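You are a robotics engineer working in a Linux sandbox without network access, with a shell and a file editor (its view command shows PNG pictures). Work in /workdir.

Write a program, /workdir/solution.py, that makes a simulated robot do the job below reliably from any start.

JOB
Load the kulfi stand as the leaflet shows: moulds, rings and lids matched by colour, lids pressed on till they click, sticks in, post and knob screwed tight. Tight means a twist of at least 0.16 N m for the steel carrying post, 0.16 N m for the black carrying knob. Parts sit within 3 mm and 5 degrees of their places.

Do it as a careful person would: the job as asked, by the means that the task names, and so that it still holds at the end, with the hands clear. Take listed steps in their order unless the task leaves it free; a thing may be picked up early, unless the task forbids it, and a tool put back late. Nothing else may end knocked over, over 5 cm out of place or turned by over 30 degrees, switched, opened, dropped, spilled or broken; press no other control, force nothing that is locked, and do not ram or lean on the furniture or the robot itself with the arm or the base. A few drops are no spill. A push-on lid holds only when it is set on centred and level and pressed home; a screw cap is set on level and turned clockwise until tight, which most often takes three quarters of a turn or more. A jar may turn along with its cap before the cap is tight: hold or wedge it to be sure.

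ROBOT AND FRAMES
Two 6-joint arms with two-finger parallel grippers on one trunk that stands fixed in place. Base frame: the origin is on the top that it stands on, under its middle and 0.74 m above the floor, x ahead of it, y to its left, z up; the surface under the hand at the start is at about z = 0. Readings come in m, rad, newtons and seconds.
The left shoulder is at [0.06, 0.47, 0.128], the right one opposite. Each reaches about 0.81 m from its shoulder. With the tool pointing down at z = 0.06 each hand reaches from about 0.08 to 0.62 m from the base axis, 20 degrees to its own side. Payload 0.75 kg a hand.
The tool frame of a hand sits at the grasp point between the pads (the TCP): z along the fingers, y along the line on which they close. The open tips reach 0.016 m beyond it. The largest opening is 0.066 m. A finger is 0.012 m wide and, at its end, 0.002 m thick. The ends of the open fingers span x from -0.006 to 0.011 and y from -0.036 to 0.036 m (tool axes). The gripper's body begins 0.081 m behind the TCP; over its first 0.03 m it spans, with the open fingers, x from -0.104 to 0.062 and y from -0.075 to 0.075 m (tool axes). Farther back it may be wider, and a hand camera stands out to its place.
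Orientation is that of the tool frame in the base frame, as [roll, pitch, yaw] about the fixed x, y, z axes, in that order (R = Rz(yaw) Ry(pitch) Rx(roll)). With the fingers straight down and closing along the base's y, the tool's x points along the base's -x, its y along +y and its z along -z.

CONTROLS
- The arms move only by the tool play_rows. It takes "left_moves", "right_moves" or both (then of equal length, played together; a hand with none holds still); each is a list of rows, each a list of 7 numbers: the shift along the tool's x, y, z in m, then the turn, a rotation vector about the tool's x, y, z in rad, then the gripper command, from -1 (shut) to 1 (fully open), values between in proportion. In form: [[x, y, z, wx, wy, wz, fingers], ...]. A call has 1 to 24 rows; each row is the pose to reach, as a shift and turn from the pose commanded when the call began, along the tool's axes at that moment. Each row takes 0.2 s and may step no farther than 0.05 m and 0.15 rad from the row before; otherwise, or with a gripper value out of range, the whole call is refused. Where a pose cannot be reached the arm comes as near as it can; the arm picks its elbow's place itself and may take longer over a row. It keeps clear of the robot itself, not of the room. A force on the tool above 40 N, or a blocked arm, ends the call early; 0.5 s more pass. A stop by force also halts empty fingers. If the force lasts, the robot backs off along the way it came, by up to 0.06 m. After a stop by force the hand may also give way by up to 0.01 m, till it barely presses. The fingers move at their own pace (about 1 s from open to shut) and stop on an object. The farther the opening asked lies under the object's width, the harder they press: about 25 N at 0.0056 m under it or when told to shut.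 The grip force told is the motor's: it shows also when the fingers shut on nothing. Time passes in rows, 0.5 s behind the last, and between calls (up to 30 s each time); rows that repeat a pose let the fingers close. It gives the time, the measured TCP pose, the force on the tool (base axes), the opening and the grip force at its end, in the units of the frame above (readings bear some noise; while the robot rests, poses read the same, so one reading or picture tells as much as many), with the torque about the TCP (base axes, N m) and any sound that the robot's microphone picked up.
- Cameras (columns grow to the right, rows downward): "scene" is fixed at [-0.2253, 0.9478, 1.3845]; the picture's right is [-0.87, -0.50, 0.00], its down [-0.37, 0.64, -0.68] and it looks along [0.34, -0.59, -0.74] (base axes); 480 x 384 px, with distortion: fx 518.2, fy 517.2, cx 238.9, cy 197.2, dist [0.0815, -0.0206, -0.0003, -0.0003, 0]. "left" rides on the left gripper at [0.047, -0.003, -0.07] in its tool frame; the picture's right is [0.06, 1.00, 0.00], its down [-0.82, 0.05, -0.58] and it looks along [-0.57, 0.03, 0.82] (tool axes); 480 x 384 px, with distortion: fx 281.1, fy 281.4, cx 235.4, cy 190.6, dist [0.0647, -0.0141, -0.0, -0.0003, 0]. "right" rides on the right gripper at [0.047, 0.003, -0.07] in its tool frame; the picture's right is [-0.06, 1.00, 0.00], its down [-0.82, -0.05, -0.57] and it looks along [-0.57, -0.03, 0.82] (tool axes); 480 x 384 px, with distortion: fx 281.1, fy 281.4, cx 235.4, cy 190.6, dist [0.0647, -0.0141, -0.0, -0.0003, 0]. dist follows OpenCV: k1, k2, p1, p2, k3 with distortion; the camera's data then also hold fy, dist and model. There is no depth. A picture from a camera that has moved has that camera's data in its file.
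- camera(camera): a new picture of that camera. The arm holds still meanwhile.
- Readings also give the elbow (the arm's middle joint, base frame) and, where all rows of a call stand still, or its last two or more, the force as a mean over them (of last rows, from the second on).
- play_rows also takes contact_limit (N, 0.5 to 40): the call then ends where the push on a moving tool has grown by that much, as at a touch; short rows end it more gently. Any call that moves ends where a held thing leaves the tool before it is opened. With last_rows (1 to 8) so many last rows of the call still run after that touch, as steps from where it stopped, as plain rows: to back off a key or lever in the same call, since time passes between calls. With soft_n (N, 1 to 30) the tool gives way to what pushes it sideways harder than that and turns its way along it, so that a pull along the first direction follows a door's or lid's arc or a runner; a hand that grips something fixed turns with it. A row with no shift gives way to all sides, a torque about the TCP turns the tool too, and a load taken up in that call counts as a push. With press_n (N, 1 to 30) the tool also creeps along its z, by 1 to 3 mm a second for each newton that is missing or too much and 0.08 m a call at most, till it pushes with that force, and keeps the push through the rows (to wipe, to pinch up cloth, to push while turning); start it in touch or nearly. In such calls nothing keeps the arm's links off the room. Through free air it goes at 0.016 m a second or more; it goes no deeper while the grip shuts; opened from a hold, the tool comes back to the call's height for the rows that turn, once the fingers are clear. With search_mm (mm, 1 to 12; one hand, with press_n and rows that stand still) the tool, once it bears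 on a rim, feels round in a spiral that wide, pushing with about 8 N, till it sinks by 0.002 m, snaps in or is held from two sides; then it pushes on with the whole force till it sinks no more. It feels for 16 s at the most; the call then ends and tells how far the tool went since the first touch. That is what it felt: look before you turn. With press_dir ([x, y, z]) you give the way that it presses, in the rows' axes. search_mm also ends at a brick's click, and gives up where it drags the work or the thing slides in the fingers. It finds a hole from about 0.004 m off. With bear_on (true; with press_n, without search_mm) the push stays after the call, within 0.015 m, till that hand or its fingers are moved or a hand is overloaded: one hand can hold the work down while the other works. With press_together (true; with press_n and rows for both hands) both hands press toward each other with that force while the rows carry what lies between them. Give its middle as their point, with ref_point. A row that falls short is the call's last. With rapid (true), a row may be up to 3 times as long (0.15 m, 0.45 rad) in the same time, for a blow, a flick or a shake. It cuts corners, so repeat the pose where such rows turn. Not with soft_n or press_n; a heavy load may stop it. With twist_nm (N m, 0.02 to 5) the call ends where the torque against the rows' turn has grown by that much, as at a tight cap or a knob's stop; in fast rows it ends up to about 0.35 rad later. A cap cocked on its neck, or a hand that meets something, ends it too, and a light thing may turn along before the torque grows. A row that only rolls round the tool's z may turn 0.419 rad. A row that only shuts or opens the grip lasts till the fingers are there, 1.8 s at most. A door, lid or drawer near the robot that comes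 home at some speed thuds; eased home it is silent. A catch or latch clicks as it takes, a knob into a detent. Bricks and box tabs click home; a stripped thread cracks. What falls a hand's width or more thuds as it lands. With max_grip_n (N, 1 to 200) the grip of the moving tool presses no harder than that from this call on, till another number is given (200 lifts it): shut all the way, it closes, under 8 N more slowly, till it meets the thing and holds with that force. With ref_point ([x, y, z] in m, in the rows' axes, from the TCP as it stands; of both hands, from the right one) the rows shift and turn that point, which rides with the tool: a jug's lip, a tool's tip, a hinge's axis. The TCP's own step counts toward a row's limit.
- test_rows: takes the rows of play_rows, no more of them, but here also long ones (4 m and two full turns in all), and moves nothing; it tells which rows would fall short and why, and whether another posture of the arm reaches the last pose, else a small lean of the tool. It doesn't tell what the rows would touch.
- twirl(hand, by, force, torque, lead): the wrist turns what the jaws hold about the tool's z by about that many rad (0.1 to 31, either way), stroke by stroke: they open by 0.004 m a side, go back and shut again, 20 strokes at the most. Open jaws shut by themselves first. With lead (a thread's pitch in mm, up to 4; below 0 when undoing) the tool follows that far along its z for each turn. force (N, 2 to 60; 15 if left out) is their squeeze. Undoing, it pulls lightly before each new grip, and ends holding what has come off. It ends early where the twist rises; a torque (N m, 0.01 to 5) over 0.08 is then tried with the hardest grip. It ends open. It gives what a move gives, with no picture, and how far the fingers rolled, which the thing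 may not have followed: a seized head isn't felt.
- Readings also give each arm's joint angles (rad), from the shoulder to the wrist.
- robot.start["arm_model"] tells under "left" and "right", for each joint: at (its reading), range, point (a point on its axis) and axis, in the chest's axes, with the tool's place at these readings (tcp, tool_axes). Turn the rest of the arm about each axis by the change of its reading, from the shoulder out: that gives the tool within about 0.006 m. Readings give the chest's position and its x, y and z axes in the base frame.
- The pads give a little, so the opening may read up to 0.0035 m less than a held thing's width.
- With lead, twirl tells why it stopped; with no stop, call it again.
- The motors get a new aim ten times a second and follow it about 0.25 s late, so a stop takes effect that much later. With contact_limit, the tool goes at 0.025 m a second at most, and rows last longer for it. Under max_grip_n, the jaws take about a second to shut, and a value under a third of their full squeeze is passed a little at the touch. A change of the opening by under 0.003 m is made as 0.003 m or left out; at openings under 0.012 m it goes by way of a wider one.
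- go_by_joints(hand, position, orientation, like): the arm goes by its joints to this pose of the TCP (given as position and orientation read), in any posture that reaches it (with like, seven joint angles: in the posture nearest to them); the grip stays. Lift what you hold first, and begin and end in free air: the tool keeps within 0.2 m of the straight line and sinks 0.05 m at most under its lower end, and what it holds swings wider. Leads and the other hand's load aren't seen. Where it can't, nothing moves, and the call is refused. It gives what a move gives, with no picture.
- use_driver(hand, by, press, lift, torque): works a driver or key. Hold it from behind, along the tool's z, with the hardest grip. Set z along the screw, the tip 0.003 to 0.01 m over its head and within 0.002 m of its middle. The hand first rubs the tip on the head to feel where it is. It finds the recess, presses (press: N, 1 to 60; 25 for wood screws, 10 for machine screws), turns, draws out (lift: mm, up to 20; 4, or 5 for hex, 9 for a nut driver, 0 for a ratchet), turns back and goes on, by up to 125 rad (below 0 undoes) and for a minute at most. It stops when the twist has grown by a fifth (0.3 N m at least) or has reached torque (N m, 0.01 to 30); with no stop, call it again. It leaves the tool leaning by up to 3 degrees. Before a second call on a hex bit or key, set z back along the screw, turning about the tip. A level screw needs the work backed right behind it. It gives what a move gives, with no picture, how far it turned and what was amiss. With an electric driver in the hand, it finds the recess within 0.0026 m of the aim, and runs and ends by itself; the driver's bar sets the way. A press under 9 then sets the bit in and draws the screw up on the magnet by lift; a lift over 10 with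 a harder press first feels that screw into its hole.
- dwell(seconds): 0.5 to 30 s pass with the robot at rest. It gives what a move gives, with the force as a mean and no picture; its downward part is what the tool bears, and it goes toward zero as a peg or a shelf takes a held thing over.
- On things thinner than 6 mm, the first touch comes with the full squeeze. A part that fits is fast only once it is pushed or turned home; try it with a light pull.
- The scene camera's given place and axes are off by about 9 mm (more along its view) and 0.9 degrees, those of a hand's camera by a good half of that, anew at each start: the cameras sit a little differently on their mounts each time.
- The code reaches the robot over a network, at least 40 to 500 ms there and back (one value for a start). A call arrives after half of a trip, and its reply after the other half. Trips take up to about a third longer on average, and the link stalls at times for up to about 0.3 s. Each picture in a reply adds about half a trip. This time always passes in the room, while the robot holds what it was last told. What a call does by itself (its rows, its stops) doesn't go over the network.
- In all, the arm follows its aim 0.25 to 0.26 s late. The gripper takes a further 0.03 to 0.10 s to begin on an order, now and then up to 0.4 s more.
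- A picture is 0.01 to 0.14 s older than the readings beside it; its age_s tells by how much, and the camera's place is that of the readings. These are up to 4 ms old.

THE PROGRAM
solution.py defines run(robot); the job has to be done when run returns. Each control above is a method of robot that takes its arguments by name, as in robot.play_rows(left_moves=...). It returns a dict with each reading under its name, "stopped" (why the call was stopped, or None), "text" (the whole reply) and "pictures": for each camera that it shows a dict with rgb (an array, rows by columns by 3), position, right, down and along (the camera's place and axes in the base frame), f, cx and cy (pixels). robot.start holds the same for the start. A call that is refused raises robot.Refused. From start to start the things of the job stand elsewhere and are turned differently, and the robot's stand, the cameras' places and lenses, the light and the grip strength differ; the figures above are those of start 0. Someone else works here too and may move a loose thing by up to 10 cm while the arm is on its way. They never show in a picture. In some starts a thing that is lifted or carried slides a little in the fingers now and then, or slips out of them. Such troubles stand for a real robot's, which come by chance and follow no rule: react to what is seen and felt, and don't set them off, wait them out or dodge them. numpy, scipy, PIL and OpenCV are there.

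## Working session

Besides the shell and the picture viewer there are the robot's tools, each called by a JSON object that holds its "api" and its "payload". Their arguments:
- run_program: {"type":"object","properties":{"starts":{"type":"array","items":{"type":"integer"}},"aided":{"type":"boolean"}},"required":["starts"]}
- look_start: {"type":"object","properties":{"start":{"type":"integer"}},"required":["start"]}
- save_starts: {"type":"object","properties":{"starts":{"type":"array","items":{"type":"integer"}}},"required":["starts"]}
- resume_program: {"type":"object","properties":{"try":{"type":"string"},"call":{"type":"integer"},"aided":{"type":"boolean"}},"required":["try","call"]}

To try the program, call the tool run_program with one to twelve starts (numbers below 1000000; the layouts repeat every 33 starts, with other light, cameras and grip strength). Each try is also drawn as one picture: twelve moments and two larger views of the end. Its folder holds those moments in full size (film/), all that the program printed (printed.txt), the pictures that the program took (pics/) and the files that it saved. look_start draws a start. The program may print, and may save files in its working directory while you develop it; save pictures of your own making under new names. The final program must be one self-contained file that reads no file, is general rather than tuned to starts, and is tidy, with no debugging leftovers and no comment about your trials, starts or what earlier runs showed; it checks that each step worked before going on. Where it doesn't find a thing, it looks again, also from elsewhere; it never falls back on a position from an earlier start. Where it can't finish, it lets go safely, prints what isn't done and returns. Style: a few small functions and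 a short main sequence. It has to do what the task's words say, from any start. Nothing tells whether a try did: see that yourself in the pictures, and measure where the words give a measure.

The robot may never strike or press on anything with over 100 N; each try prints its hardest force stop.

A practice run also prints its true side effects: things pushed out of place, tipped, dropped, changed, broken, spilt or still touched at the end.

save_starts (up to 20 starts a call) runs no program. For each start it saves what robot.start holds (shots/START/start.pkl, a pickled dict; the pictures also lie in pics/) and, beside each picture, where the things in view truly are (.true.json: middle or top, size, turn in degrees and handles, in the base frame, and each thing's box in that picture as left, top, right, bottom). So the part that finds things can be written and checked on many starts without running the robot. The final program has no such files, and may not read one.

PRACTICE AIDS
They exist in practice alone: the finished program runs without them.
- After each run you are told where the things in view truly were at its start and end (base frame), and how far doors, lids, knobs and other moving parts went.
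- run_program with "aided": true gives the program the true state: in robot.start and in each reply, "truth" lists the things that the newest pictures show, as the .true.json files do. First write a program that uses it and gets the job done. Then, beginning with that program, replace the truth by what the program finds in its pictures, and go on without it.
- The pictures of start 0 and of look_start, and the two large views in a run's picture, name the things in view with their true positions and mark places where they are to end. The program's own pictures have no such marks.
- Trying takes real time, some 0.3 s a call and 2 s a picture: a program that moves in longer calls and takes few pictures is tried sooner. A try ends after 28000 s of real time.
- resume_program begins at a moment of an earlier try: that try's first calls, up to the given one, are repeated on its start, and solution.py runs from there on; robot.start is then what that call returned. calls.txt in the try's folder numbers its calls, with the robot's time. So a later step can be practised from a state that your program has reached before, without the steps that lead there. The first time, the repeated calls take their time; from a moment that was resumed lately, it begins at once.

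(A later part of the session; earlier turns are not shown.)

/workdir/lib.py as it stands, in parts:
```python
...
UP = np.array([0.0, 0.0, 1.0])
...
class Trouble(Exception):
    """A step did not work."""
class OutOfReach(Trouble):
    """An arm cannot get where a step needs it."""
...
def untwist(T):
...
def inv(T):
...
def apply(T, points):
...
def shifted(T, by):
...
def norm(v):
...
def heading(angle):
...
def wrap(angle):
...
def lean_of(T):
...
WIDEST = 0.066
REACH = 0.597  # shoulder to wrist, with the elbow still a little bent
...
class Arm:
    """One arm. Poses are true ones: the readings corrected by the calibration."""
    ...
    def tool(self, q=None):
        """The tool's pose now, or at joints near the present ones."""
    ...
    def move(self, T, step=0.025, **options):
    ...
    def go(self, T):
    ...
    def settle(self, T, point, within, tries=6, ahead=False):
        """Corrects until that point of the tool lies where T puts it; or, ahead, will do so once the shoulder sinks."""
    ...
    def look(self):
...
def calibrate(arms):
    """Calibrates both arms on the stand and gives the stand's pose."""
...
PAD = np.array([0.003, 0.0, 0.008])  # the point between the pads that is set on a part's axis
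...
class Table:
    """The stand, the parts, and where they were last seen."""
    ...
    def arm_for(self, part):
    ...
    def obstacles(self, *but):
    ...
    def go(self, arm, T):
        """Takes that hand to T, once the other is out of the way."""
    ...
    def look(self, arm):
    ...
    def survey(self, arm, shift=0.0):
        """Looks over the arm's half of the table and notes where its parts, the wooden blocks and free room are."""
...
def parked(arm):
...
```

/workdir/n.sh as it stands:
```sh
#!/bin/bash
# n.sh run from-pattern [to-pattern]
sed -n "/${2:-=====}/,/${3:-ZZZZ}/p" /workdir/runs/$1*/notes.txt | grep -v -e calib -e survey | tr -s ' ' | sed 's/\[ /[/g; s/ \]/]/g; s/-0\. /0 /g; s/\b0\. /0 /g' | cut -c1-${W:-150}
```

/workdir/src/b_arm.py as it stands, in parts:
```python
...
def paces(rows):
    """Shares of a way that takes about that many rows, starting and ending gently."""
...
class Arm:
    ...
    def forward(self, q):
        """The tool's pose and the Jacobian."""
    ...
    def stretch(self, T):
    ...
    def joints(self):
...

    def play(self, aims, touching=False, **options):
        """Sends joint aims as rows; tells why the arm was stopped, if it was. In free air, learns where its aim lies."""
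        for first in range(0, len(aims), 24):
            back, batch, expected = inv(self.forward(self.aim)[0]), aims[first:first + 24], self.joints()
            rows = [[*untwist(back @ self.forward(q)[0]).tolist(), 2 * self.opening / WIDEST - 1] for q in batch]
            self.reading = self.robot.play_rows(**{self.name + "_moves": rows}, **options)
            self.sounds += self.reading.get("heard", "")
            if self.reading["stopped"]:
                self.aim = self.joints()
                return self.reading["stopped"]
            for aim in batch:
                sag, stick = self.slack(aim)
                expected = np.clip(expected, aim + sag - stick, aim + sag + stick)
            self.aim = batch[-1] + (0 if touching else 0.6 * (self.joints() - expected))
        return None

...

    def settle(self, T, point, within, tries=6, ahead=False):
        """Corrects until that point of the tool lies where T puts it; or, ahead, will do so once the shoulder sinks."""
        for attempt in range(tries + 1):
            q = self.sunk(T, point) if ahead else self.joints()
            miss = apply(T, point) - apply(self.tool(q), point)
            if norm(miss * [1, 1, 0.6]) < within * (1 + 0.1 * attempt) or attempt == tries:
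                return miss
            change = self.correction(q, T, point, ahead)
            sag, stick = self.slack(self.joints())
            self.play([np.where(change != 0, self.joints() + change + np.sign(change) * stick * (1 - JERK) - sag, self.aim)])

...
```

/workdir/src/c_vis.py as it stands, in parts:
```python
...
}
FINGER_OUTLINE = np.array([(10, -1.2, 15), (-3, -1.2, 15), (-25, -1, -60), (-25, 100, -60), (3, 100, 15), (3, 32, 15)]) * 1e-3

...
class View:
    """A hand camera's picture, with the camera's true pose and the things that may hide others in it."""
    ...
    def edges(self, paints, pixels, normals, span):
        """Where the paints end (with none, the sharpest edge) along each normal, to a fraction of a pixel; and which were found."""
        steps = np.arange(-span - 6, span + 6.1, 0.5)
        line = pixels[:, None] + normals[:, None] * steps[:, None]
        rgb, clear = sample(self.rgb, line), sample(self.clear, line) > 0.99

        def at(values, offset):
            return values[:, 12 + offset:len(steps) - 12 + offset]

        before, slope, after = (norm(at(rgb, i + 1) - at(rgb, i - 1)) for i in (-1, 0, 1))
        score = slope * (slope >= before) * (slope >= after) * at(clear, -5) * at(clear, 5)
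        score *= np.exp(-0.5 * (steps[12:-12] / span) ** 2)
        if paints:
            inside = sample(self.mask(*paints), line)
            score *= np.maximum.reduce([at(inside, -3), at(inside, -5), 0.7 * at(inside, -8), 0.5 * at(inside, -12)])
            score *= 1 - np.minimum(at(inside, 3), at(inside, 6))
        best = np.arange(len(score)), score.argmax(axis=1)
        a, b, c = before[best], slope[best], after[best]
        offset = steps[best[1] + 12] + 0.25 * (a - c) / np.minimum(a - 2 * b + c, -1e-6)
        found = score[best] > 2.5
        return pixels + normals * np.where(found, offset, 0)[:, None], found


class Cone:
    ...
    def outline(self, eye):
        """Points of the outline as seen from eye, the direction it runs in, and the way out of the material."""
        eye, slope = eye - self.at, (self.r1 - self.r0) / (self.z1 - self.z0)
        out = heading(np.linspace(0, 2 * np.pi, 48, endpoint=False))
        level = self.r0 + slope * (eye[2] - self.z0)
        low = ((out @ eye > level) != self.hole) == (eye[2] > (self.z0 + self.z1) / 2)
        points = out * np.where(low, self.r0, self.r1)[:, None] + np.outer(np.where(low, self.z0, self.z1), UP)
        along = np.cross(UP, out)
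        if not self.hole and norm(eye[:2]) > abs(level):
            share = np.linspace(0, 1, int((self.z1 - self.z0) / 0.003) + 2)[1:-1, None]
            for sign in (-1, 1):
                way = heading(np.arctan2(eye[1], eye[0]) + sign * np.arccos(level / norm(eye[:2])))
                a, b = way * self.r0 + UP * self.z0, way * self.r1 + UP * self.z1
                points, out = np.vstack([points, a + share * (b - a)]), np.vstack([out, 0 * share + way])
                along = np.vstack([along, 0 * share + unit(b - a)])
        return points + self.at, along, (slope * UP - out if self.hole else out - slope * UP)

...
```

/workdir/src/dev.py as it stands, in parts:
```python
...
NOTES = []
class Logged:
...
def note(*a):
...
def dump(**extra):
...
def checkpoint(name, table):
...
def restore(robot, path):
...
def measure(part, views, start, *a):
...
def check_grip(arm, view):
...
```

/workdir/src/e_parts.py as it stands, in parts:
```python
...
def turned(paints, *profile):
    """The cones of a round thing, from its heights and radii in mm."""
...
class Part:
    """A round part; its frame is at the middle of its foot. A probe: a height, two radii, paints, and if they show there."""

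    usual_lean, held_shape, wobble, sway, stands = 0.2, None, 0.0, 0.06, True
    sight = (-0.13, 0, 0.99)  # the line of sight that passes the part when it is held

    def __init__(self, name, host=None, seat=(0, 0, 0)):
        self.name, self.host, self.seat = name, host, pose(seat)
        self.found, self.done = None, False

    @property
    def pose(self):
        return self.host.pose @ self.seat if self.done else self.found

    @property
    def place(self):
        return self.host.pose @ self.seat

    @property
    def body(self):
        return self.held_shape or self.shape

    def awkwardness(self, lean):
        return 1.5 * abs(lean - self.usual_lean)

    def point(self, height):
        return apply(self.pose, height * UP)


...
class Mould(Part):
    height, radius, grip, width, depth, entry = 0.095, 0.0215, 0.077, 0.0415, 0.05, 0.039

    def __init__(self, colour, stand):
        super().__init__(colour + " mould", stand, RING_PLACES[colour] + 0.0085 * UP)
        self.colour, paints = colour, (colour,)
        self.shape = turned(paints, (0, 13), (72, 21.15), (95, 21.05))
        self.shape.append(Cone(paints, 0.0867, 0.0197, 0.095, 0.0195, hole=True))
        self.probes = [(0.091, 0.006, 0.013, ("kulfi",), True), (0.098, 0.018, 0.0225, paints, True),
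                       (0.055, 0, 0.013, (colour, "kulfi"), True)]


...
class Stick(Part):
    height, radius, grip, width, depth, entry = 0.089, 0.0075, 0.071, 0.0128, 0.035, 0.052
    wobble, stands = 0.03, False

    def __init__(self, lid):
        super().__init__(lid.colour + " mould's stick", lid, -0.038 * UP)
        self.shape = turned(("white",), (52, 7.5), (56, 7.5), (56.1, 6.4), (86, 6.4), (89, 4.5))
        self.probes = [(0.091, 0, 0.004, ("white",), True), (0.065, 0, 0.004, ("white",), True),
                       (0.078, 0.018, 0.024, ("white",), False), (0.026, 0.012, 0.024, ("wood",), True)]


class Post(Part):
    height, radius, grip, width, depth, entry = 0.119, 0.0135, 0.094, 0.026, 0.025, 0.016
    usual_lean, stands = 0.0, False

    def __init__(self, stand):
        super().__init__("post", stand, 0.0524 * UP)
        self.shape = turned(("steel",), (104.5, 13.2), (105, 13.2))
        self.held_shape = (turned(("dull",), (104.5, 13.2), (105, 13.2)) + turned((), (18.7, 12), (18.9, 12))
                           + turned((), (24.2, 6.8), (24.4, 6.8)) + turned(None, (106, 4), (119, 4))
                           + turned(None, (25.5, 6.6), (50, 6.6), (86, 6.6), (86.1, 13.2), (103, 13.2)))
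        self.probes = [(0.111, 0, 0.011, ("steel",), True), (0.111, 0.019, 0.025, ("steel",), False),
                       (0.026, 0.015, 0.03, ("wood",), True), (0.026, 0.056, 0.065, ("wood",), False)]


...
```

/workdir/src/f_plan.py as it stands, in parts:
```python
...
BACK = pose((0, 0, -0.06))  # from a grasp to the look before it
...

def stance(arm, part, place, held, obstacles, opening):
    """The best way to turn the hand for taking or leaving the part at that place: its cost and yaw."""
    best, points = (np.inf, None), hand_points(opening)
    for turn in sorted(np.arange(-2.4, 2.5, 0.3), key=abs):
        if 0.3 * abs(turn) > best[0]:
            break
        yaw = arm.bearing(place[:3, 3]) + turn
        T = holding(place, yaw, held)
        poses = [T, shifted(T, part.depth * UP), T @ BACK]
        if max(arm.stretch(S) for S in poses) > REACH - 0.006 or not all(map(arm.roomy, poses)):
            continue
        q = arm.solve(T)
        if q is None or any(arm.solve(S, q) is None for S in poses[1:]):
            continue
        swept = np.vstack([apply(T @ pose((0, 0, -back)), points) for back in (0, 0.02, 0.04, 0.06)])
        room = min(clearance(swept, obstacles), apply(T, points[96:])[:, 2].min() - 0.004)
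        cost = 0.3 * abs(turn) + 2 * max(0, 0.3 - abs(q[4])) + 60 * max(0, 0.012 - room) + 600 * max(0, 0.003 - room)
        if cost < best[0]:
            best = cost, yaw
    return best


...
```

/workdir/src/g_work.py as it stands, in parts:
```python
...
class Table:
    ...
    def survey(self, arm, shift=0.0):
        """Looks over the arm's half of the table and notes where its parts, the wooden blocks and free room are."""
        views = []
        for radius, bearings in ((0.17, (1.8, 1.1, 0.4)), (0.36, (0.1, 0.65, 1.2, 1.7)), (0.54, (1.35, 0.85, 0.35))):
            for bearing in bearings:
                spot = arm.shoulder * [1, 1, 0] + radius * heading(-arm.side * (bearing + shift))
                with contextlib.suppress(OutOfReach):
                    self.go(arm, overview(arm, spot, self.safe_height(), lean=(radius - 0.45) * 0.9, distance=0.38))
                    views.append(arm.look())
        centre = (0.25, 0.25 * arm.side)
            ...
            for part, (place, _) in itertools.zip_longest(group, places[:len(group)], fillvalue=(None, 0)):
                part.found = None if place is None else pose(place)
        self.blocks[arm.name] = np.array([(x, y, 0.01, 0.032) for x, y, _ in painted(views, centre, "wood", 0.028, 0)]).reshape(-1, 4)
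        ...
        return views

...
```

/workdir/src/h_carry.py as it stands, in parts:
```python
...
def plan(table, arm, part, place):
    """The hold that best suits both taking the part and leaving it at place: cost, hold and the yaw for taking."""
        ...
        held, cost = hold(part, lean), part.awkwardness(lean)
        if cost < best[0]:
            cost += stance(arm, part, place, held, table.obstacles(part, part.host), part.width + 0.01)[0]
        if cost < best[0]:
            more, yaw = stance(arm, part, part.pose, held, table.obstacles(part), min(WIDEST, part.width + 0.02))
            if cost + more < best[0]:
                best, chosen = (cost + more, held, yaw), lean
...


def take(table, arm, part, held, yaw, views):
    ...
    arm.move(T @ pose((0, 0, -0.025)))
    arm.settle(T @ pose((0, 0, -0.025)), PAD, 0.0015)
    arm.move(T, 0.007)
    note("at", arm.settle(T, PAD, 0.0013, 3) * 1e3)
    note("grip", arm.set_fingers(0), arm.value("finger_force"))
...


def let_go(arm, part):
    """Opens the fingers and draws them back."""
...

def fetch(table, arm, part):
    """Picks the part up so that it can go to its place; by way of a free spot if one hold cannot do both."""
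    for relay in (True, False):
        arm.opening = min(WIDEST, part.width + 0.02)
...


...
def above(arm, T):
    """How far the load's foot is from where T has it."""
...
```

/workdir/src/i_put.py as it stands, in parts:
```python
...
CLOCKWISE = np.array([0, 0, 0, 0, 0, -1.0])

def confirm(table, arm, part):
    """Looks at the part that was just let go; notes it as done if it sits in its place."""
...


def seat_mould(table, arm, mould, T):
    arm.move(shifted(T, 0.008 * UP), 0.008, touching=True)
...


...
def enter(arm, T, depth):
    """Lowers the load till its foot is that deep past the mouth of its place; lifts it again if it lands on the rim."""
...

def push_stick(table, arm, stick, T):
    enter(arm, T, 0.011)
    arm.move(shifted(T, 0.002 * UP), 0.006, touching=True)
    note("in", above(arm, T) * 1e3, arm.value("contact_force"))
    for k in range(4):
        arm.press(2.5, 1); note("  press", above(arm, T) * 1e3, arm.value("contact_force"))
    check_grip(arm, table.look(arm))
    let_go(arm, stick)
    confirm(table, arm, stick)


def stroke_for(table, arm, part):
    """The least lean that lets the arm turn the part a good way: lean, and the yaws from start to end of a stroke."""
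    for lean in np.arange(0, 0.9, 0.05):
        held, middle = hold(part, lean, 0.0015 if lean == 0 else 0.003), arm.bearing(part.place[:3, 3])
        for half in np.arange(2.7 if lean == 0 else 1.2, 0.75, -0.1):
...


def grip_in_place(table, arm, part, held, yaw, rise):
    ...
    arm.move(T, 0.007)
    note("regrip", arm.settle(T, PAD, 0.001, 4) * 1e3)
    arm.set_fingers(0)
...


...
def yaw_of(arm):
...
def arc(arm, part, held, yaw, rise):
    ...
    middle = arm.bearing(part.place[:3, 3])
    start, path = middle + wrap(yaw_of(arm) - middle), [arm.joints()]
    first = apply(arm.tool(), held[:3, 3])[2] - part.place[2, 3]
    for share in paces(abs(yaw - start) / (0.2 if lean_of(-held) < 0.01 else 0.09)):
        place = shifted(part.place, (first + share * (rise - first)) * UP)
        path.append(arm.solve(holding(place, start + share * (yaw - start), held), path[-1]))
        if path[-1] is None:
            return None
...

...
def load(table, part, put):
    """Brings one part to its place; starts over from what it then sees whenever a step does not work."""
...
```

View /workdir/v/a.png

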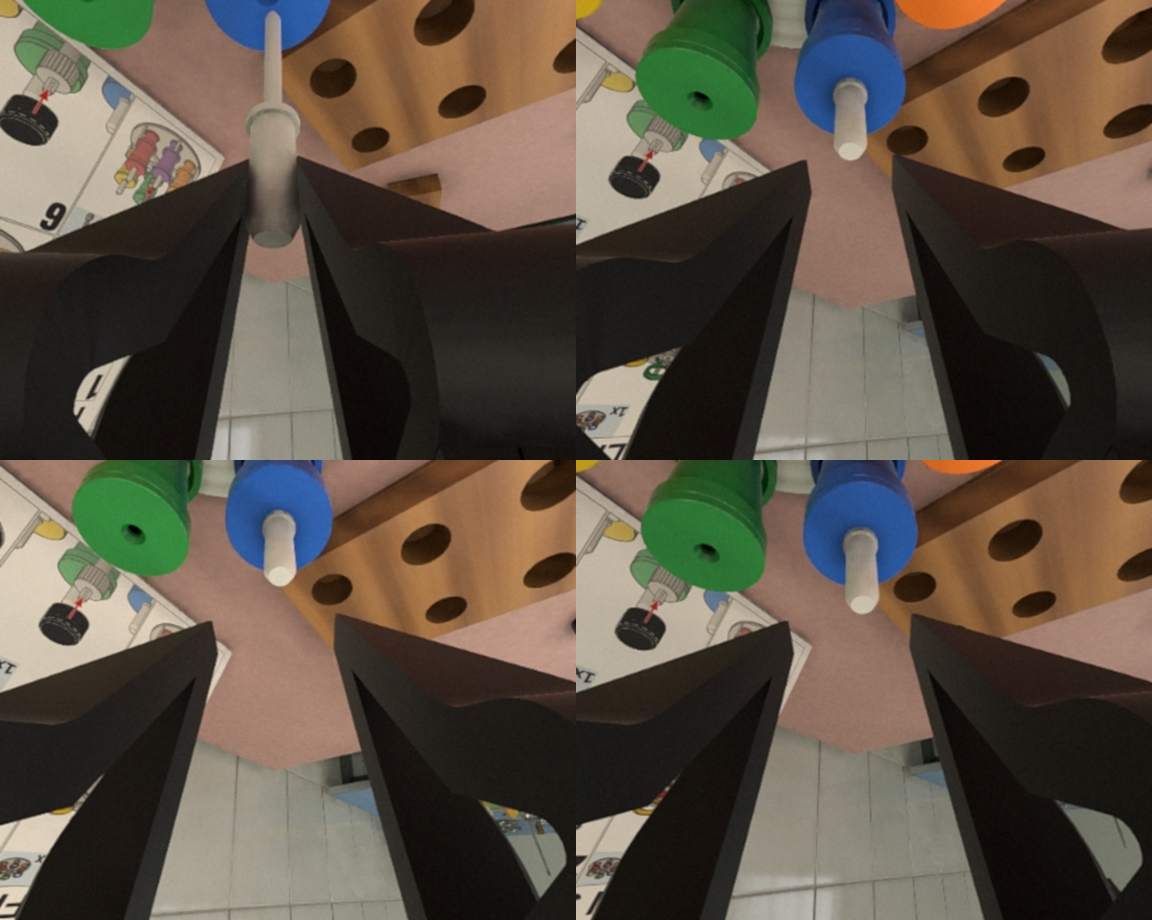

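```bash
cd /workdir
python3 - <<'E'
p='src/c_vis.py'; s=open(p).read()
s=s.replace("out = heading(np.linspace(0, 2 * np.pi, 48, endpoint=False))","out = heading(np.linspace(0, 2 * np.pi, 48 if self.r1 > 0.01 else 20, endpoint=False))")
open(p,'w').write(s)
p='src/e_parts.py'; s=open(p).read()
s=s.replace('''        self.shape = turned(("white",), (52, 7.5), (56, 7.5), (56.1, 6.4), (86, 6.4), (89, 4.5))
''','''        profile = (0, 0.4), (3.3, 2.7), (51.6, 2.7), (51.7, 7.6), (54, 7.6), (54.1, 6.6), (85.1, 6.6), (89, 4.5)
        self.held_shape = turned(("dull",), *profile)
        self.shape = self.held_shape + turned(None, (-1, 12), (28, 12))
''')
s=s.replace("    wobble, stands = 0.03, False","    wobble, sway, stands = 0.03, 0.02, False")
open(p,'w').write(s)

p='src/f_plan.py'; s=open(p).read()
s=s.replace('''def stance(arm, part, place, held, obstacles, opening):
    """The best way to turn the hand for taking or leaving the part at that place: its cost and yaw."""''','''def stance(arm, part, place, held, obstacles, opening, rise, spare=0.01):
    """The best way to turn the hand for the part at that place and up to rise above it: its cost and yaw."""''')
s=s.replace("poses = [T, shifted(T, part.depth * UP), T @ BACK]","poses = [T, shifted(T, rise * UP), T @ BACK]").replace("> REACH - 0.006 or not all","> REACH - spare or not all")
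s=s.replace("        if cost < best[0]:\n            best = cost, yaw","        cost += 100 * max(0, max(map(arm.stretch, poses)) - REACH + 0.01)\n        if cost < best[0]:\n            best = cost, yaw")
open(p,'w').write(s)

p='src/h_carry.py'; s=open(p).read()
s=s.replace("table.obstacles(part, part.host), part.width + 0.01)[0]","table.obstacles(part, part.host), part.width + 0.01, part.entry + 0.025)[0]")
s=s.replace("min(WIDEST, part.width + 0.02))\n            if cost","min(WIDEST, part.width + 0.02), part.depth)\n            if cost")
s=s.replace("table.obstacles(part, part.host), part.width + 0.01)\n    if yaw is None:\n        raise Trouble(","table.obstacles(part, part.host), part.width + 0.01, part.entry + 0.025, -0.003)\n    if yaw is None:\n        raise OutOfReach(")
s=s.replace('''def fetch(table, arm, part):
    """Picks the part up so that it can go to its place; by way of a free spot if one hold cannot do both."""
''','''def choose_stick(table, arm, stick):
    """Sticks are all alike: takes the one that is handiest for this lid."""
    def cost(other):
        stick.found, other.found = other.found, stick.found
        value = plan(table, arm, stick, stick.place)[0]
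        stick.found, other.found = other.found, stick.found
        return value

    best = min((other for other in table.sticks if other.found is not None and not other.done), key=cost, default=stick)
    stick.found, best.found = best.found, stick.found


def fetch(table, arm, part):
    """Picks the part up so that it can go to its place; by way of a free spot if one hold cannot do both."""
    if isinstance(part, Stick):
        choose_stick(table, arm, part)
''')
open(p,'w').write(s)

p='src/i_put.py'; s=open(p).read()
old=s[s.index('def confirm('):s.index('def seat_mould')]
new='''def confirm(table, arm, part, T):
    """Lets go of the part and looks at it; notes it as done if it sits where T had it."""
    place = shifted(part.place, (apply(T, arm.held[:3, 3]) - part.place[:3, 3]) * [1, 1, 0])
    seen = measure(part, [table.look(arm)], place, 0.004, 0.01)
    part.found = place if seen is None else seen
    if seen is None or norm((seen - place)[:3, 3] * [0.5, 0.5, 1]) > 0.003:
        raise Trouble("it does not sit in its place")
    part.done = True


'''
s=s.replace(old,new)
for n in ('mould','lid','stick'): s=s.replace(f"confirm(table, arm, {n})",f"confirm(table, arm, {n}, T)")
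old=s[s.index('def push_stick'):s.index('def stroke_for')]
new='''def push_stick(table, arm, stick, T):
    enter(arm, T, 0.011)
    T = shifted(T, (stick.place[:3, 3] - apply(T, arm.held[:3, 3])) * [1, 1, 0])
    arm.move(shifted(T, 0.005 * UP), 0.006, touching=True)
    note("in", above(arm, T) * 1e3, arm.value("contact_force"))
    arm.settle(shifted(T, 0.004 * UP), apply(arm.held, 0.045 * UP), 0.0015, 3)
    note("settled", above(arm, T) * 1e3, untwist(arm.tool() @ inv(T))[3:] * 1e3, arm.value("contact_force"))
    let_go(arm, stick)
    confirm(table, arm, stick, T)
    measure(stick.host, [table.look(arm)], stick.host.pose)


'''
s=s.replace(old,new)
s=s.replace("lean_of(-held) < 0.01","held[2, 2] < -0.9999")
open(p,'w').write(s)
E
cat > ex/full.py <<'E'
def run(robot):
    robot = Logged(robot)
    try:
        path = resume_path(robot)
        if path: table = restore(robot, path); arms = table.arms
        else:
            arms = [Arm(robot, n) for n in ('left', 'right')]
            table = Table(arms)
            table.stand.found = calibrate(arms)
            table.survey(table.right); table.survey(table.left)
            checkpoint('surveyed', table)
        for name, group, put in (('moulds', table.moulds, seat_mould), ('lids', table.lids, press_lid), ('sticks', table.sticks, push_stick), ('post', [table.post], screw_on), ('knob', [table.knob], screw_on)):
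            shoulder = table.arm_for(group[0]).shoulder
            for part in sorted(group, key=lambda part: -norm(part.place[:3, 3] - shoulder)):
                if not part.done: note('=====', part.name); load(table, part, put)
            checkpoint(name, table)
            if name == STOP: break
        table.go(table.busy, parked(table.busy))
    except Trouble as t:
        note('FAILED', t); print('FAILED', t)
    finally:
        dump(errors=[a.errors for a in arms])
STOP = 'knob'
E
cat >> src/dev.py <<'E'

import glob
def resume_path(robot):
    """dev: the checkpoint whose clock matches the resumed moment"""
    if robot.start['clock'] < 1: return None
    best = []
    for p in sorted(glob.glob('/workdir/runs/0[2-9]*/cp_*.pkl') + glob.glob('/workdir/runs/[1-9]*/cp_*.pkl')):
        if p < '/workdir/runs/022': continue
        cp = pickle.load(open(p, 'rb'))
        d = sum(norm(np.array(a[4][n + '_position']) - robot.start[n + '_position']) for a, n in zip(cp['arms'], ('left', 'right'))) if 'left_position' in robot.start else 9
        best.append((d, p))
    note('resume', min(best)); return min(best)[1]
E
./build.sh ex/full.py; sed -n 404,408p runs/022_start38/calls.txt | cut -c1-150;  cat > t2.py <<'E'
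from ov import *
for run in ('022_start38','022_start34'):
    s,log,extra,arms,V=load(run)
    class R: start=s
    table=restore(R,f'runs/{run}/cp_lids.pkl'); arm=arms[1]
    P={t.name:t for t in (table.stand,*table.parts)}
    first=True
    for kind,name,vs,start,a,res in extra['rec']:
        if 'stick' not in name: continue
        for i,th in vs: V[i].things=[(P[n],T) for n,T in th]
        if kind=='measure': measure(P[name],[V[i] for i,_ in vs],start,*a); first=True
        else:
            arm.load=P[name]; arm.reading={'right_width':.011}
            if first: arm.held=start
            first=False; check_grip(arm,V[vs[0][0]])
print('\n'.join(NOTES))
E
python3 t2.py
```

```text
404 568.2 s play_rows
405 569.8 s play_rows
406 569.9 s camera
407 573.1 s play_rows
408 573.2 s camera
   0 measure blue mould's stick 59 1.0 [ 5.6  1.1  3.1 21.  10.6  0. ] [ 0.5069 -0.1754  0.0032]
   0 measure blue mould's stick 104 0.8 [-0.6 -0.6  2.7  1.3 -6.7 -0. ] [ 0.5067 -0.1761  0.0072]
   0 in hand blue mould's stick 74 0.9 [-0.6  0.6  0.2  0.3  4.3 -0. ] w 0.0109
   0 in hand blue mould's stick 77 0.94 [-0.1 -0.   0.1  0.  -2.1 -0. ] w 0.0109
   0 in hand blue mould's stick 71 0.87 [ 0.2  0.1 -0.1 -1.7  2.8  0. ] w 0.0109
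   0 in hand blue mould's stick 71 0.87 [-0.  -0.   0.   0.2 -1.5 -0. ] w 0.0109
   0 in hand blue mould's stick 68 0.83 [-0.7 -0.   0.8  0.5 -2.3  0. ] w 0.0109
   0 in hand blue mould's stick 68 0.82 [ 0.9  0.  -1.1 -0.4  4.   0. ] w 0.0109
   0 measure blue mould's stick 55 1.0 [ 2.9 -0.7  3.  23.9 19.9  0. ] [ 0.3864 -0.189   0.0031]
   0 measure blue mould's stick 99 0.87 [ -0.3  -0.4   2.1   0.7 -14.7  -0. ] [ 0.3869 -0.1896  0.0072]
   0 in hand blue mould's stick 76 0.88 [ 1.  -0.9 -0.3 17.   0.5 -0. ] w 0.0112
   0 in hand blue mould's stick 76 0.88 [-0.1 -0.   0.1 -0.1 -1.5  0. ] w 0.0112
   0 in hand blue mould's stick 77 0.9 [ 0.1  0.  -0.1 -1.3  1.5  0. ] w 0.0112
   0 in hand blue mould's stick 25 0.74 [ 3.5 -0.3 -2.1 -0.4 -7.4 -0. ] w 0.0111
   0 measure blue mould's stick 34 0.94 [ 5.8 -2.3 -2.6 -0.1  0.9 -0. ] [0.3805 0.0669 0.0544]
   0 measure blue mould's stick 42 0.91 [ 0.2 -0.   0.2 10.3 14.8 -0. ] [0.3803 0.067  0.0555]
   0 measure blue mould's stick 88 1.0 [-0.9  0.4 -0.2 14.5 32.3  0. ] [0.3822 0.0703 0.0567]
   0 in hand blue mould's stick 75 0.91 [  2.   -0.9   0.3   9.7 -27.    0. ] w 0.0111
   0 in hand blue mould's stick 78 0.95 [-0.2 -0.   0.1  1.1 -2.9  0. ] w 0.0111
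   0 in hand blue mould's stick 76 0.93 [-0.1 -0.   0.1  1.8 22.7 -0. ] w 0.0111
   0 in hand blue mould's stick 78 0.95 [ 0.1 -0.  -0.1  0.3  2.6 -0. ] w 0.0111
```

{"api": "resume_program", "payload": {"try": "022_start38", "call": 405}}

```text
start 38: the program crashed; ended at 823 s after 193 calls; force stops 0; side effects: none; picture: runs/023_start38/film.png
truly, at the start (base frame, m): kulfi stand middle [0.318, 0.027, 0.034], turned -91.0 degrees; red kulfi mould middle [0.382, 0.204, 0.054], turned -93.0 degrees; kulfi stick middle [0.451, -0.119, 0.051], turned -89.0 degrees; yellow kulfi mould middle [0.137, 0.21, 0.048], turned 45.0 degrees; kulfi stick middle [0.452, -0.174, 0.051], turned -89.0 degrees; green kulfi mould middle [0.457, 0.201, 0.054], turned -93.0 degrees; kulfi stick middle [0.454, -0.229, 0.051], turned -89.0 degrees; blue kulfi mould middle [0.215, 0.251, 0.048], turned -144.0 degrees; orange kulfi mould middle [0.386, 0.284, 0.054], turned -93.0 degrees; kulfi stick middle [0.512, -0.172, 0.051], turned -89.0 degrees; purple kulfi mould middle [0.461, 0.281, 0.054], turned -93.0 degrees; kulfi stick middle [0.514, -0.227, 0.051], turned -89.0 degrees; red mould lid middle [0.327, -0.203, 0.007], turned -117.0 degrees; yellow mould lid middle [0.116, -0.291, 0.007], turned 166.0 degrees; green mould lid middle [0.152, -0.087, 0.007], turned 163.0 degrees; blue mould lid middle [0.351, -0.332, 0.007], turned -166.0 degrees
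truly, at the end (base frame, m): kulfi stand middle [0.318, 0.027, 0.034], turned -91.0 degrees; red kulfi mould middle [0.316, -0.042, 0.056], turned -117.0 degrees; kulfi stick middle [0.26, 0.062, 0.101], turned -57.0 degrees; yellow kulfi mould middle [0.376, -0.009, 0.056], turned 60.0 degrees; kulfi stick middle [0.378, 0.059, 0.101], turned -65.0 degrees; green kulfi mould middle [0.378, 0.059, 0.056], turned -95.0 degrees; kulfi stick middle [0.319, 0.094, 0.101], turned -58.0 degrees; blue kulfi mould middle [0.319, 0.094, 0.056], turned -146.0 degrees; kulfi stick middle [0.316, -0.042, 0.101], turned -69.0 degrees; orange kulfi mould middle [0.259, 0.062, 0.056], turned -128.0 degrees; kulfi stick middle [0.258, -0.006, 0.101], turned -55.0 degrees; purple kulfi mould middle [0.258, -0.006, 0.056], turned -137.0 degrees; kulfi stick middle [0.375, -0.01, 0.101], turned -68.0 degrees; red mould lid middle [0.316, -0.042, 0.101], turned -155.0 degrees; yellow mould lid middle [0.376, -0.009, 0.101], turned 146.0 degrees; green mould lid middle [0.378, 0.059, 0.101], turned 141.0 degrees
Traceback (most recent call last):
  File "solution.py", line 1464, in run
    if not part.done: note('=====', part.name); load(table, part, put)
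                                                ~~~~^^^^^^^^^^^^^^^^^^
  File "solution.py", line 1380, in load
    return put(table, arm, part, bring(table, arm))
  File "solution.py", line 1369, in screw_on
    screw_tight(table, part)
    ~~~~~~~~~~~^^^^^^^^^^^^^
  File "solution.py", line 1333, in screw_tight
    arm.follow(arc(arm, part, held, yaws[0], rise))
    ~~~~~~~~~~^^^^^^^^^^^^^^^^^^^^^^^^^^^^^^^^^^^^^
  File "solution.py", line 232, in follow
    return self.play(aims, **options)
           ~~~~~~~~~^^^^^^^^^^^^^^^^^
  File "solution.py", line 190, in play
    self.reading = self.robot.play_rows(**{self.name + "_moves": rows}, **options)
                   ~~~~~~~~~~~~~~~~~~~~^^^^^^^^^^^^^^^^^^^^^^^^^^^^^^^^^^^^^^^^^^^
  File "solution.py", line 1394, in f
    r = getattr(s.r, fn)(**k)
Refused: row 4 steps farther than a row can; nothing moved
```

```bash
cd /workdir; ls runs | tail -2; ./n.sh 023 resume
```

```text
022_start51
023_start38
 0 resume (np.float64(0.003097454878981277), '/workdir/runs/022_start38/cp_lids.pkl')
 0 CHECKPOINT moulds
 0 CHECKPOINT lids
 0 ===== blue mould's stick
 0 plan blue mould's stick cost 0.5705 lean 0.5 turn -0.3
 0 plan blue mould's stick cost 0.4659 lean 0.5 turn -0.0
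 0 plan blue mould's stick cost 0.6459 lean 0.5 turn 0.6
 0 plan blue mould's stick cost 0.5559 lean 0.5 turn -0.3
 0 plan blue mould's stick cost 0.6053 lean 0.5 turn -0.3
 0 plan blue mould's stick cost 0.45 lean 0.5 turn -0.0
 2 measure blue mould's stick 56 1.0 [2.5 -0.4 2.5 19.4 11.7 0.] [0.4467 -0.2311 0.0025]
 2 plan blue mould's stick cost 0.45 lean 0.5 turn -0.0
 4 measure blue mould's stick 87 0.66 [-0.9 -1. 4.5 2.8 -18. -0.] [0.4471 -0.2319 0.007]
 9 at [-0.8647 0.6941 1.2974]
 10 grip 0.0109 33.6
 11 leave 0.0748 -0.0
 13 in hand blue mould's stick 75 0.87 [-0.7 0.6 0 4.6 6. -0.] w 0.0109
 13 measure blue lid 38 0.97 [0.7 -0.7 -0.7 0 0 -0.] [0.318 0.0929 0.0945]
 16 in hand blue mould's stick 75 0.86 [0.4 0 -0.2 -1.6 2.3 0.] w 0.0109
 16 measure blue lid 62 0.98 [0.7 -0.6 -0.7 0 0 -0.] [0.3181 0.0929 0.0945]
 22 over [0.8867 0.0887 -0.] [-0.7993 0.1043 61.2203]
 23 enter [0.4936 0.0548 42.2423] [-3.2 -10. -2.9]
 24 in [-1.5826 2.1817 9.976] [4.1 10.5 1.5]
 26 settled [1.2055 1.0571 5.9177] [7.6275 -6.6639 -9.7829] [5.7 11. 1.4]
 30 measure blue mould's stick 43 0.98 [-0.3 0 -1.3 -0.7 1.9 -0.] [0.3187 0.094 0.0559]
 31 measure blue lid 36 0.95 [0.6 -0.4 -0.5 0 0 0.] [0.3182 0.0929 0.0946]
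 31 ===== green mould's stick
 31 plan green mould's stick cost 0.45 lean 0.5 turn -0.0
 31 plan green mould's stick cost 0.45 lean 0.5 turn -0.0
 31 plan green mould's stick cost 0.6459 lean 0.5 turn 0.6
 31 plan green mould's stick cost 0.6053 lean 0.5 turn -0.3
 31 plan green mould's stick cost 0.5559 lean 0.5 turn -0.3
 33 measure green mould's stick 59 0.97 [1.6 0.8 1.6 19. 12.4 0.] [0.4457 -0.1759 0.0016]
 33 plan green mould's stick cost 0.45 lean 0.5 turn -0.0
 35 measure green mould's stick 98 0.77 [-1. -1.1 5.6 5.6 -20. -0.] [0.4462 -0.1767 0.0072]
 38 at [-0.433 -0.8356 -0.9992]
 39 grip 0.0112 32.6
 40 leave 0.0 -0.0
 42 in hand green mould's stick 71 0.81 [-0.4 0.6 -0.5 -6.6 6.7 0.] w 0.0112
 42 measure green lid 40 1.0 [0.4 -0.3 -1.1 0 0 -0.] [0.3756 0.0564 0.094]
 45 in hand green mould's stick 74 0.82 [0 0 0.1 1.2 -0.3 0.] w 0.0112
 45 measure green lid 58 1.0 [0.5 -0.3 -1.2 0 0 -0.] [0.3756 0.0563 0.094]
 49 over [-0.5228 -0.3891 -0.] [0.6276 0.563 60.5813]
 50 enter [-0.3675 -1.4122 39.2697] [-1.8 -3.9 0.5]
 51 in [-1.7542 0.5866 9.1682] [5.2 10.5 1.9]
 53 settled [0.5092 -0.623 5.1245] [2.6633 -7.0192 -2.9102] [0.9 1.2 2.2]
 57 measure green mould's stick 45 0.98 [-0.7 1.1 -0.9 0.6 -0.4 0.] [0.377 0.0573 0.0563]
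 58 measure green lid 38 1.0 [0.5 -0.2 -0.4 0 0 0.] [0.3757 0.0562 0.0948]
 58 ===== orange mould's stick
 58 plan orange mould's stick cost 0.15 lean 0.3 turn -0.0
 58 plan orange mould's stick cost 0.15 lean 0.3 turn -0.0
 58 plan orange mould's stick cost 0.33 lean 0.3 turn 0.6
 58 plan orange mould's stick cost 0.24 lean 0.3 turn -0.3
 60 measure orange mould's stick 59 1.0 [0.8 1.9 1.9 23.1 17. 0.] [0.4446 -0.1204 0.0019]
 60 plan orange mould's stick cost 0.15 lean 0.3 turn -0.0
 62 measure orange mould's stick 122 0.96 [-0.8 -1. 4.6 10.2 -6.8 -0.] [0.4444 -0.1208 0.0066]
 66 at [0.973 -0.1624 -0.5644]
 67 grip 0.0109 33.4
 68 leave 0.0 -0.0
 70 in hand orange mould's stick 72 0.96 [-1.3 0.5 0.4 -0.7 4.8 -0.] w 0.0109
 70 measure orange lid 37 0.95 [1. -0.6 -0.3 0 0 0.] [0.2576 0.0615 0.0948]
 73 in hand orange mould's stick 36 0.48 [0.1 0 0 2.7 -1. 0.] w 0.0109
 73 measure orange lid 73 0.92 [1. -0.7 -0.1 0 0 -0.] [0.2575 0.0614 0.0951]
 76 over [0.1225 0.8792 -0.] [-0.0386 -0.6563 61.5883]
 77 enter [0.9389 1.2229 44.2631] [-1.2 -0.1 1.6]
 78 enter [0.5709 -0.8879 38.0753] [-2.2 -7.7 -1.7]
 79 in [-0.2446 0.4912 6.152] [3.6 11.6 1.2]
 79 settled [-0.2446 0.4912 6.152] [5.3751 -0.9896 -2.0812] [3.6 11.6 1.2]
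 83 measure orange mould's stick 33 0.73 [-0.6 -0.1 -0.8 0.5 -0.3 -0.] [0.2582 0.063 0.0563]
 84 measure orange lid 36 0.97 [0.9 -0.6 -0.2 0 0 -0.] [0.2576 0.0615 0.0949]
 84 ===== yellow mould's stick
 84 plan yellow mould's stick cost 0.165 lean 0.25 turn 0.3
 84 plan yellow mould's stick cost 0.075 lean 0.25 turn -0.0
 84 plan yellow mould's stick cost 0.165 lean 0.25 turn -0.3
 86 measure yellow mould's stick 57 1.0 [0.1 0.1 2.2 20.9 7.4 0.] [0.5046 -0.2304 0.0023]
 86 plan yellow mould's stick cost 0.075 lean 0.25 turn -0.0
 88 measure yellow mould's stick 121 0.98 [-0.9 -0.7 3.8 4.3 -11.7 -0.] [0.5046 -0.2309 0.0061]
 90 at [-0.9968 -0.0349 -0.1122]
 91 grip 0.0109 33.2
 92 leave 0.0 -0.0
 94 in hand yellow mould's stick 71 0.93 [-1.1 0.6 1.1 0.7 -2.4 -0.] w 0.0109
 94 measure yellow lid 38 0.97 [0.9 -0.9 0.4 0 0 -0.] [0.3717 -0.012 0.0956]
 97 in hand yellow mould's stick 40 0.53 [0 0 0 1.9 -1.3 0.] w 0.0109
 97 measure yellow lid 67 0.85 [1.2 -0.8 -0.1 0 0 -0.] [0.3718 -0.0124 0.0951]
 99 over [-0.189 -0.003 -0.] [0.2792 0.1339 57.4616]
 100 enter [0.1514 -0.3702 42.4063] [-5.5 -8.3 -2.9]
 101 in [0.5748 0.4191 10.8673] [5.6 8.2 1.3]
 104 settled [0.6314 2.5994 10.203] [5.3858 -5.3214 -4.8142] [0.4 -1.6 -3.1]
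 108 measure yellow mould's stick 37 1.0 [-0.1 0.4 -2.4 -0.7 0.7 -0.] [0.373 -0.0111 0.0548]
 109 measure yellow lid 36 1.0 [1.2 -0.6 0.1 0 0 0.] [0.3719 -0.0123 0.0952]
 109 ===== purple mould's stick
 109 plan purple mould's stick cost 0.09 lean 0.2 turn 0.3
 109 plan purple mould's stick cost 0.0 lean 0.2 turn -0.0
 111 measure purple mould's stick 56 1.0 [5. 0.9 3.1 21. 31.4 0.] [0.5047 -0.1756 0.0031]
 111 plan purple mould's stick cost 0.0 lean 0.2 turn -0.0
 113 measure purple mould's stick 122 1.0 [-0.5 -0.4 2.3 5.3 6.6 -0.] [0.5038 -0.1758 0.0054]
 118 at [-0.3255 0.3747 -0.1563]
 119 grip 0.0109 33.6
 120 leave 0.0 -0.0
 122 in hand purple mould's stick 74 0.93 [-1.9 0.6 2.3 1.1 -9.1 0.] w 0.0109
 122 measure purple lid 36 0.95 [-0.1 -0.2 -0.9 0 0 -0.] [0.2548 -0.0055 0.0942]
 125 in hand purple mould's stick 77 0.96 [-0.3 0 0.2 0.1 -2.6 0.] w 0.0109
 125 measure purple lid 70 0.89 [0.2 -0.1 -0.6 0 0 0.] [0.2548 -0.0057 0.0945]
 130 over [-0.1896 -0.6922 -0.] [0.2698 0.886 58.8429]
 131 enter [0.3809 -2.0684 40.7172] [-0.3 -1.9 1.]
 132 in [-1.2491 0.7144 4.7286] [1.1 1.1 2.5]
 132 settled [-1.2491 0.7144 4.7286] [2.6104 4.4673 6.1527] [1.1 1.1 2.5]
 136 measure purple mould's stick 47 1.0 [0.1 0.4 -0.8 -2.1 0.9 0.] [0.2553 -0.0056 0.0563]
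 137 measure purple lid 35 0.95 [0.4 0.1 -0.3 0 0 -0.] [0.255 -0.0059 0.0948]
 137 ===== red mould's stick
 137 plan red mould's stick cost 0.0 lean 0.2 turn -0.0
 139 measure red mould's stick 66 0.97 [4.9 1.7 2.7 33.4 39.8 0.] [0.5041 -0.1199 0.0028]
 139 plan red mould's stick cost 0.0 lean 0.2 turn -0.0
 141 measure red mould's stick 133 0.97 [-0.6 -0.5 1.9 3. 1.8 0.] [0.5034 -0.1203 0.0047]
 147 at [0.6929 -0.8754 -0.4513]
 148 grip 0.0109 32.7
 149 leave 0.0 -0.0
 151 in hand red mould's stick 71 0.89 [-3.6 0.7 2.5 -3.6 -9. -0.] w 0.0109
 151 measure red lid 36 0.92 [0.4 0.2 -0.1 0 0 -0.] [0.3124 -0.0427 0.095]
 154 in hand red mould's stick 34 0.44 [-0.2 0 0.4 1.2 1.2 -0.] w 0.0109
 154 measure red lid 74 0.94 [0.4 0.2 -0.3 0 0 0.] [0.3123 -0.0427 0.0949]
 158 over [-0.8233 -0.4788 -0.] [0.9278 0.6538 58.4794]
 159 enter [0.5515 -0.9069 43.0999] [-0.2 -3.1 0.1]
 160 in [-0.5897 -1.0935 5.9844] [1. 1.1 2.3]
 161 settled [-0.6115 -0.8176 5.3727] [-1.9239 0.4815 -0.7737] [1.1 0.5 2.4]
 165 measure red mould's stick 47 1.0 [-0.3 0.3 -0.5 -0.4 1.6 -0.] [0.3125 -0.0419 0.0566]
 166 measure red lid 37 1.0 [0.4 0.1 -0.2 0 0 0.] [0.3123 -0.0428 0.0949]
 166 CHECKPOINT sticks
 166 ===== post
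 169 measure post 43 0.9 [1.5 0.1 2.9 0 0 0.] [0.5725 0.3761 0.0029]
 169 plan post cost 0.075 lean 0.05 turn -0.0
 171 measure post 43 0.9 [0.4 0 0.3 0 0 -0.] [0.5729 0.3761 0.0032]
 178 at [-3.2659 -0.4519 -4.2602]
 179 grip 0.0248 33.7
 180 leave 0.0 -0.0
 182 in hand post 62 0.91 [-0.5 0.8 2.2 -17.8 12.7 0.] w 0.0248
 182 stand 166 0.5 [-0.1 0.4 -0.3 0 0 2.6] [0.3158 0.0258 -0.0003]
 185 in hand post 56 0.81 [-0.1 -0.1 0 0.8 -1.6 -0.] w 0.0248
 185 stand 234 0.39 [0.8 -0.2 -0.2 0 -0.2 -0.4] [0.3156 0.025 -0.0002]
 186 over [-0.252 -0.5897 -0.] [0.8963 -0.5632 28.6651]
 187 enter [1.2251 1.0272 6.7255] [-4. 8.4 -2.3]
 190 screw left 0.0 5.4
```

```bash
cd /workdir; python3 - <<'E'
p='src/b_arm.py'; s=open(p).read()
s=s.replace('''        for first in range(0, len(aims), 24):
''','''        aims = [q for a, b in zip([self.aim, *aims], aims) for q in np.linspace(a, b, self.rows_for(a, b) + 1)[1:]]
        for first in range(0, len(aims), 24):
''')
s=s.replace('''    def play(self, aims,''','''    def rows_for(self, a, b):
        step = untwist(inv(self.forward(a)[0]) @ self.forward(b)[0])
        return 1 + int(max(norm(step[:3]) / 0.046, norm(step[3:]) / 0.142))

    def play(self, aims,''')
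open(p,'w').write(s)
p='src/e_parts.py'; s=open(p).read()
old=s[s.index("        profile = (0, 0.4)"):s.index("        self.probes = [(0.091, 0, 0.004")]
new='''        shaft, handle = [(0, 0.4), (3.3, 2.7), (51.6, 2.7)], [(51.7, 7.6), (54, 7.6), (54.1, 6.6), (85.1, 6.6), (89, 4.5)]
        self.shape = turned(("dull",), *shaft, *handle) + turned(None, (-1, 12), (28, 12))
        self.held_shape = turned(("dull", "tinted"), *shaft, *handle)
'''
s=s.replace(old,new)
s=s.replace("wobble, sway, stands = 0.03, 0.02, False","wobble, sway, stands, rest = 0.03, 0.02, False, 0.0065")
s=s.replace("usual_lean, stands = 0.0, False","usual_lean, stands, rest = 0.0, False, 0.003")
s=s.replace("usual_lean, held_shape, wobble, sway, stands = 0.2, None, 0.0, 0.06, True","usual_lean, held_shape, wobble, sway, stands, rest = 0.2, None, 0.0, 0.06, True, 0.0")
s=s.replace('''0.0415, 0.05, 0.039
''','''0.0415, 0.05, 0.039
    rest = 0.003
''')
open(p,'w').write(s)
p='src/g_work.py'; s=open(p).read()
s=s.replace("None if place is None else pose(place)","None if place is None else pose(place + part.rest * UP)")
open(p,'w').write(s)
p='src/i_put.py'; s=open(p).read()
s=s.replace("0.0015 if lean == 0 else 0.003","0.003 if lean else 0.001")
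old=s[s.index("    start, path = middle + wrap"):s.index("        place = shifted(part.place, (first")]
new='''    start, path = middle + wrap(yaw_of(arm) - middle), [arm.joints()]
    if held[2, 2] < -0.9999:
        return [path[0] + share * (start - yaw) * CLOCKWISE for share in paces(abs(yaw - start) / 0.13)]
    first = apply(arm.tool(), held[:3, 3])[2] - part.place[2, 3]
    for share in paces(abs(yaw - start) / 0.09):
'''
s=s.replace(old,new)
open(p,'w').write(s)
E
cat > t2.py <<'E'
from ov import *
s0,l0,e0,arms0,V0=load('022_start38')
s,log,extra=pickle.load(open('runs/023_start38/log.pkl','rb'))
a=arms0[0]
for i in range(171,180):
    fn,k,r=log[i-1]
    if 'clock' in r:
        a.reading=r; print(i,len(k['left_moves']),apply(a.tool(),PAD),a.joints(),a.value('contact_force'),a.value('width'),a.stretch(a.tool()))
a=arms0[1];a.reading=log[70][2]
for i in (73,97,154):
    a.reading=log[i-2][2]; v=View(log[i-1][2]['pictures']['right'],a); print(i,v.hsv[50:120:12,236].round(2).tolist())
E
./build.sh ex/full.py; python3 t2.py
```

```text
172 3 [0.5706 0.3775 0.1221] [0.145 0.565 1.065 0.052 1.485 0.075] [1.7 0.  2.7] 0.0465 0.5490326135756759
173 1 [0.5704 0.3766 0.1183] [0.145 0.571 1.065 0.058 1.485 0.073] [-3.5  0.6  0.7] 0.0465 0.5484853201581725
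174 1 [0.5702 0.3762 0.1212] [0.145 0.572 1.056 0.058 1.496 0.066] [-9.4  1.3 -2.4] 0.0465 0.5498931162824405
175 5 [0.5744 0.376  0.0977] [0.147 0.597 1.091 0.056 1.433 0.072] [2.  0.  2.2] 0.0465 0.5454289682301006
176 1 [0.5709 0.3764 0.0948] [0.147 0.597 1.1   0.056 1.44  0.072] [-0.9  0.2  0.9] 0.0465 0.5441027258514793
177 1 [0.5709 0.3768 0.0952] [0.147 0.599 1.098 0.054 1.443 0.072] [-6.3  0.2 -1.6] 0.0465 0.5446713809059223
178 1 [0.5762 0.3765 0.1014] [0.147 0.586 1.098 0.052 1.419 0.077] [6.  0.6 0.4] 0.0465 0.5446024722912187
179 1 [0.5752 0.3764 0.103 ] [0.147 0.583 1.098 0.051 1.424 0.077] [2.9 0.4 0.5] 0.0248 0.5446919395182774
73 [[22.780000686645508, 0.9399999976158142, 131.69000244140625], [20.549999237060547, 0.38999998569488525, 169.32000732421875], [21.719999313354492, 0.28999999165534973, 165.97999572753906], [26.5, 0.25, 160.47999572753906], [28.09000015258789, 0.2199999988079071, 159.47999572753906], [29.889999389648438, 0.2199999988079071, 159.6999969482422]]
97 [[38.650001525878906, 0.9300000071525574, 23.309999465942383], [43.209999084472656, 0.7300000190734863, 151.2899932861328], [32.93000030517578, 0.28999999165534973, 190.07000732421875], [31.270000457763672, 0.23999999463558197, 190.77000427246094], [30.329999923706055, 0.20999999344348907, 189.8300018310547], [28.8700008392334, 0.2199999988079071, 189.44000244140625]]
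154 [[14.319999694824219, 0.8199999928474426, 21.920000076293945], [0.5400000214576721, 0.75, 119.62999725341797], [17.100000381469727, 0.27000001072883606, 180.3800048828125], [21.709999084472656, 0.23000000417232513, 188.6300048828125], [24.719999313354492, 0.20000000298023224, 188.22999572753906], [28.219999313354492, 0.18000000715255737, 192.5500030517578]]
```

```bash
cd /workdir; python3 - <<'E'
p='src/c_vis.py'; s=open(p).read()
s=s.replace("        if paints:\n            inside","        if paints and paints != ANY:\n            inside")
s=s.replace("FINGER_OUTLINE =","ANY = (\"any\",)  # one paint all over, of no particular colour\nFINGER_OUTLINE =")
open(p,'w').write(s)
p='src/e_parts.py'; s=open(p).read()
s=s.replace('turned(("dull", "tinted"), *shaft, *handle)','turned(ANY, *shaft, *handle)')
open(p,'w').write(s)
p='src/b_arm.py'; s=open(p).read()
s=s.replace("def settle(self, T, point, within, tries=6, ahead=False):","def settle(self, T, point, within, ahead=False, tries=10):").replace("within * (1 + 0.1 * attempt)","within * (1 + 0.15 * attempt)")
open(p,'w').write(s)
for p in ('src/h_carry.py','src/i_put.py'):
    s=open(p).read()
    s=s.replace("PAD, 0.0013, 3)","PAD, 0.0014)").replace("PAD, 0.001, 4)","PAD, 0.001)").replace("0.045 * UP), 0.0015, 3)","0.045 * UP), 0.0015)").replace("PAD, 0.0015)\n    arm.move(T, 0.007)","PAD, 0.002)\n    arm.move(T, 0.007)")
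    s=s.replace("    measure(stick.host, [table.look(arm)], stick.host.pose)\n","")
    open(p,'w').write(s)
E
./build.sh ex/full.py; sed -n 568,573p runs/023_start38/calls.txt; head -3 runs/023_start38/calls.txt; wc -l runs/023_start38/calls.txt
```

```text
568 780.3 s play_rows
569 781.9 s play_rows
570 781.9 s camera
571 782.2 s camera
572 786.9 s play_rows
573 789.9 s play_rows
1 2.6 s play_rows
2 5.4 s play_rows
3 5.5 s camera
597 runs/023_start38/calls.txt
```

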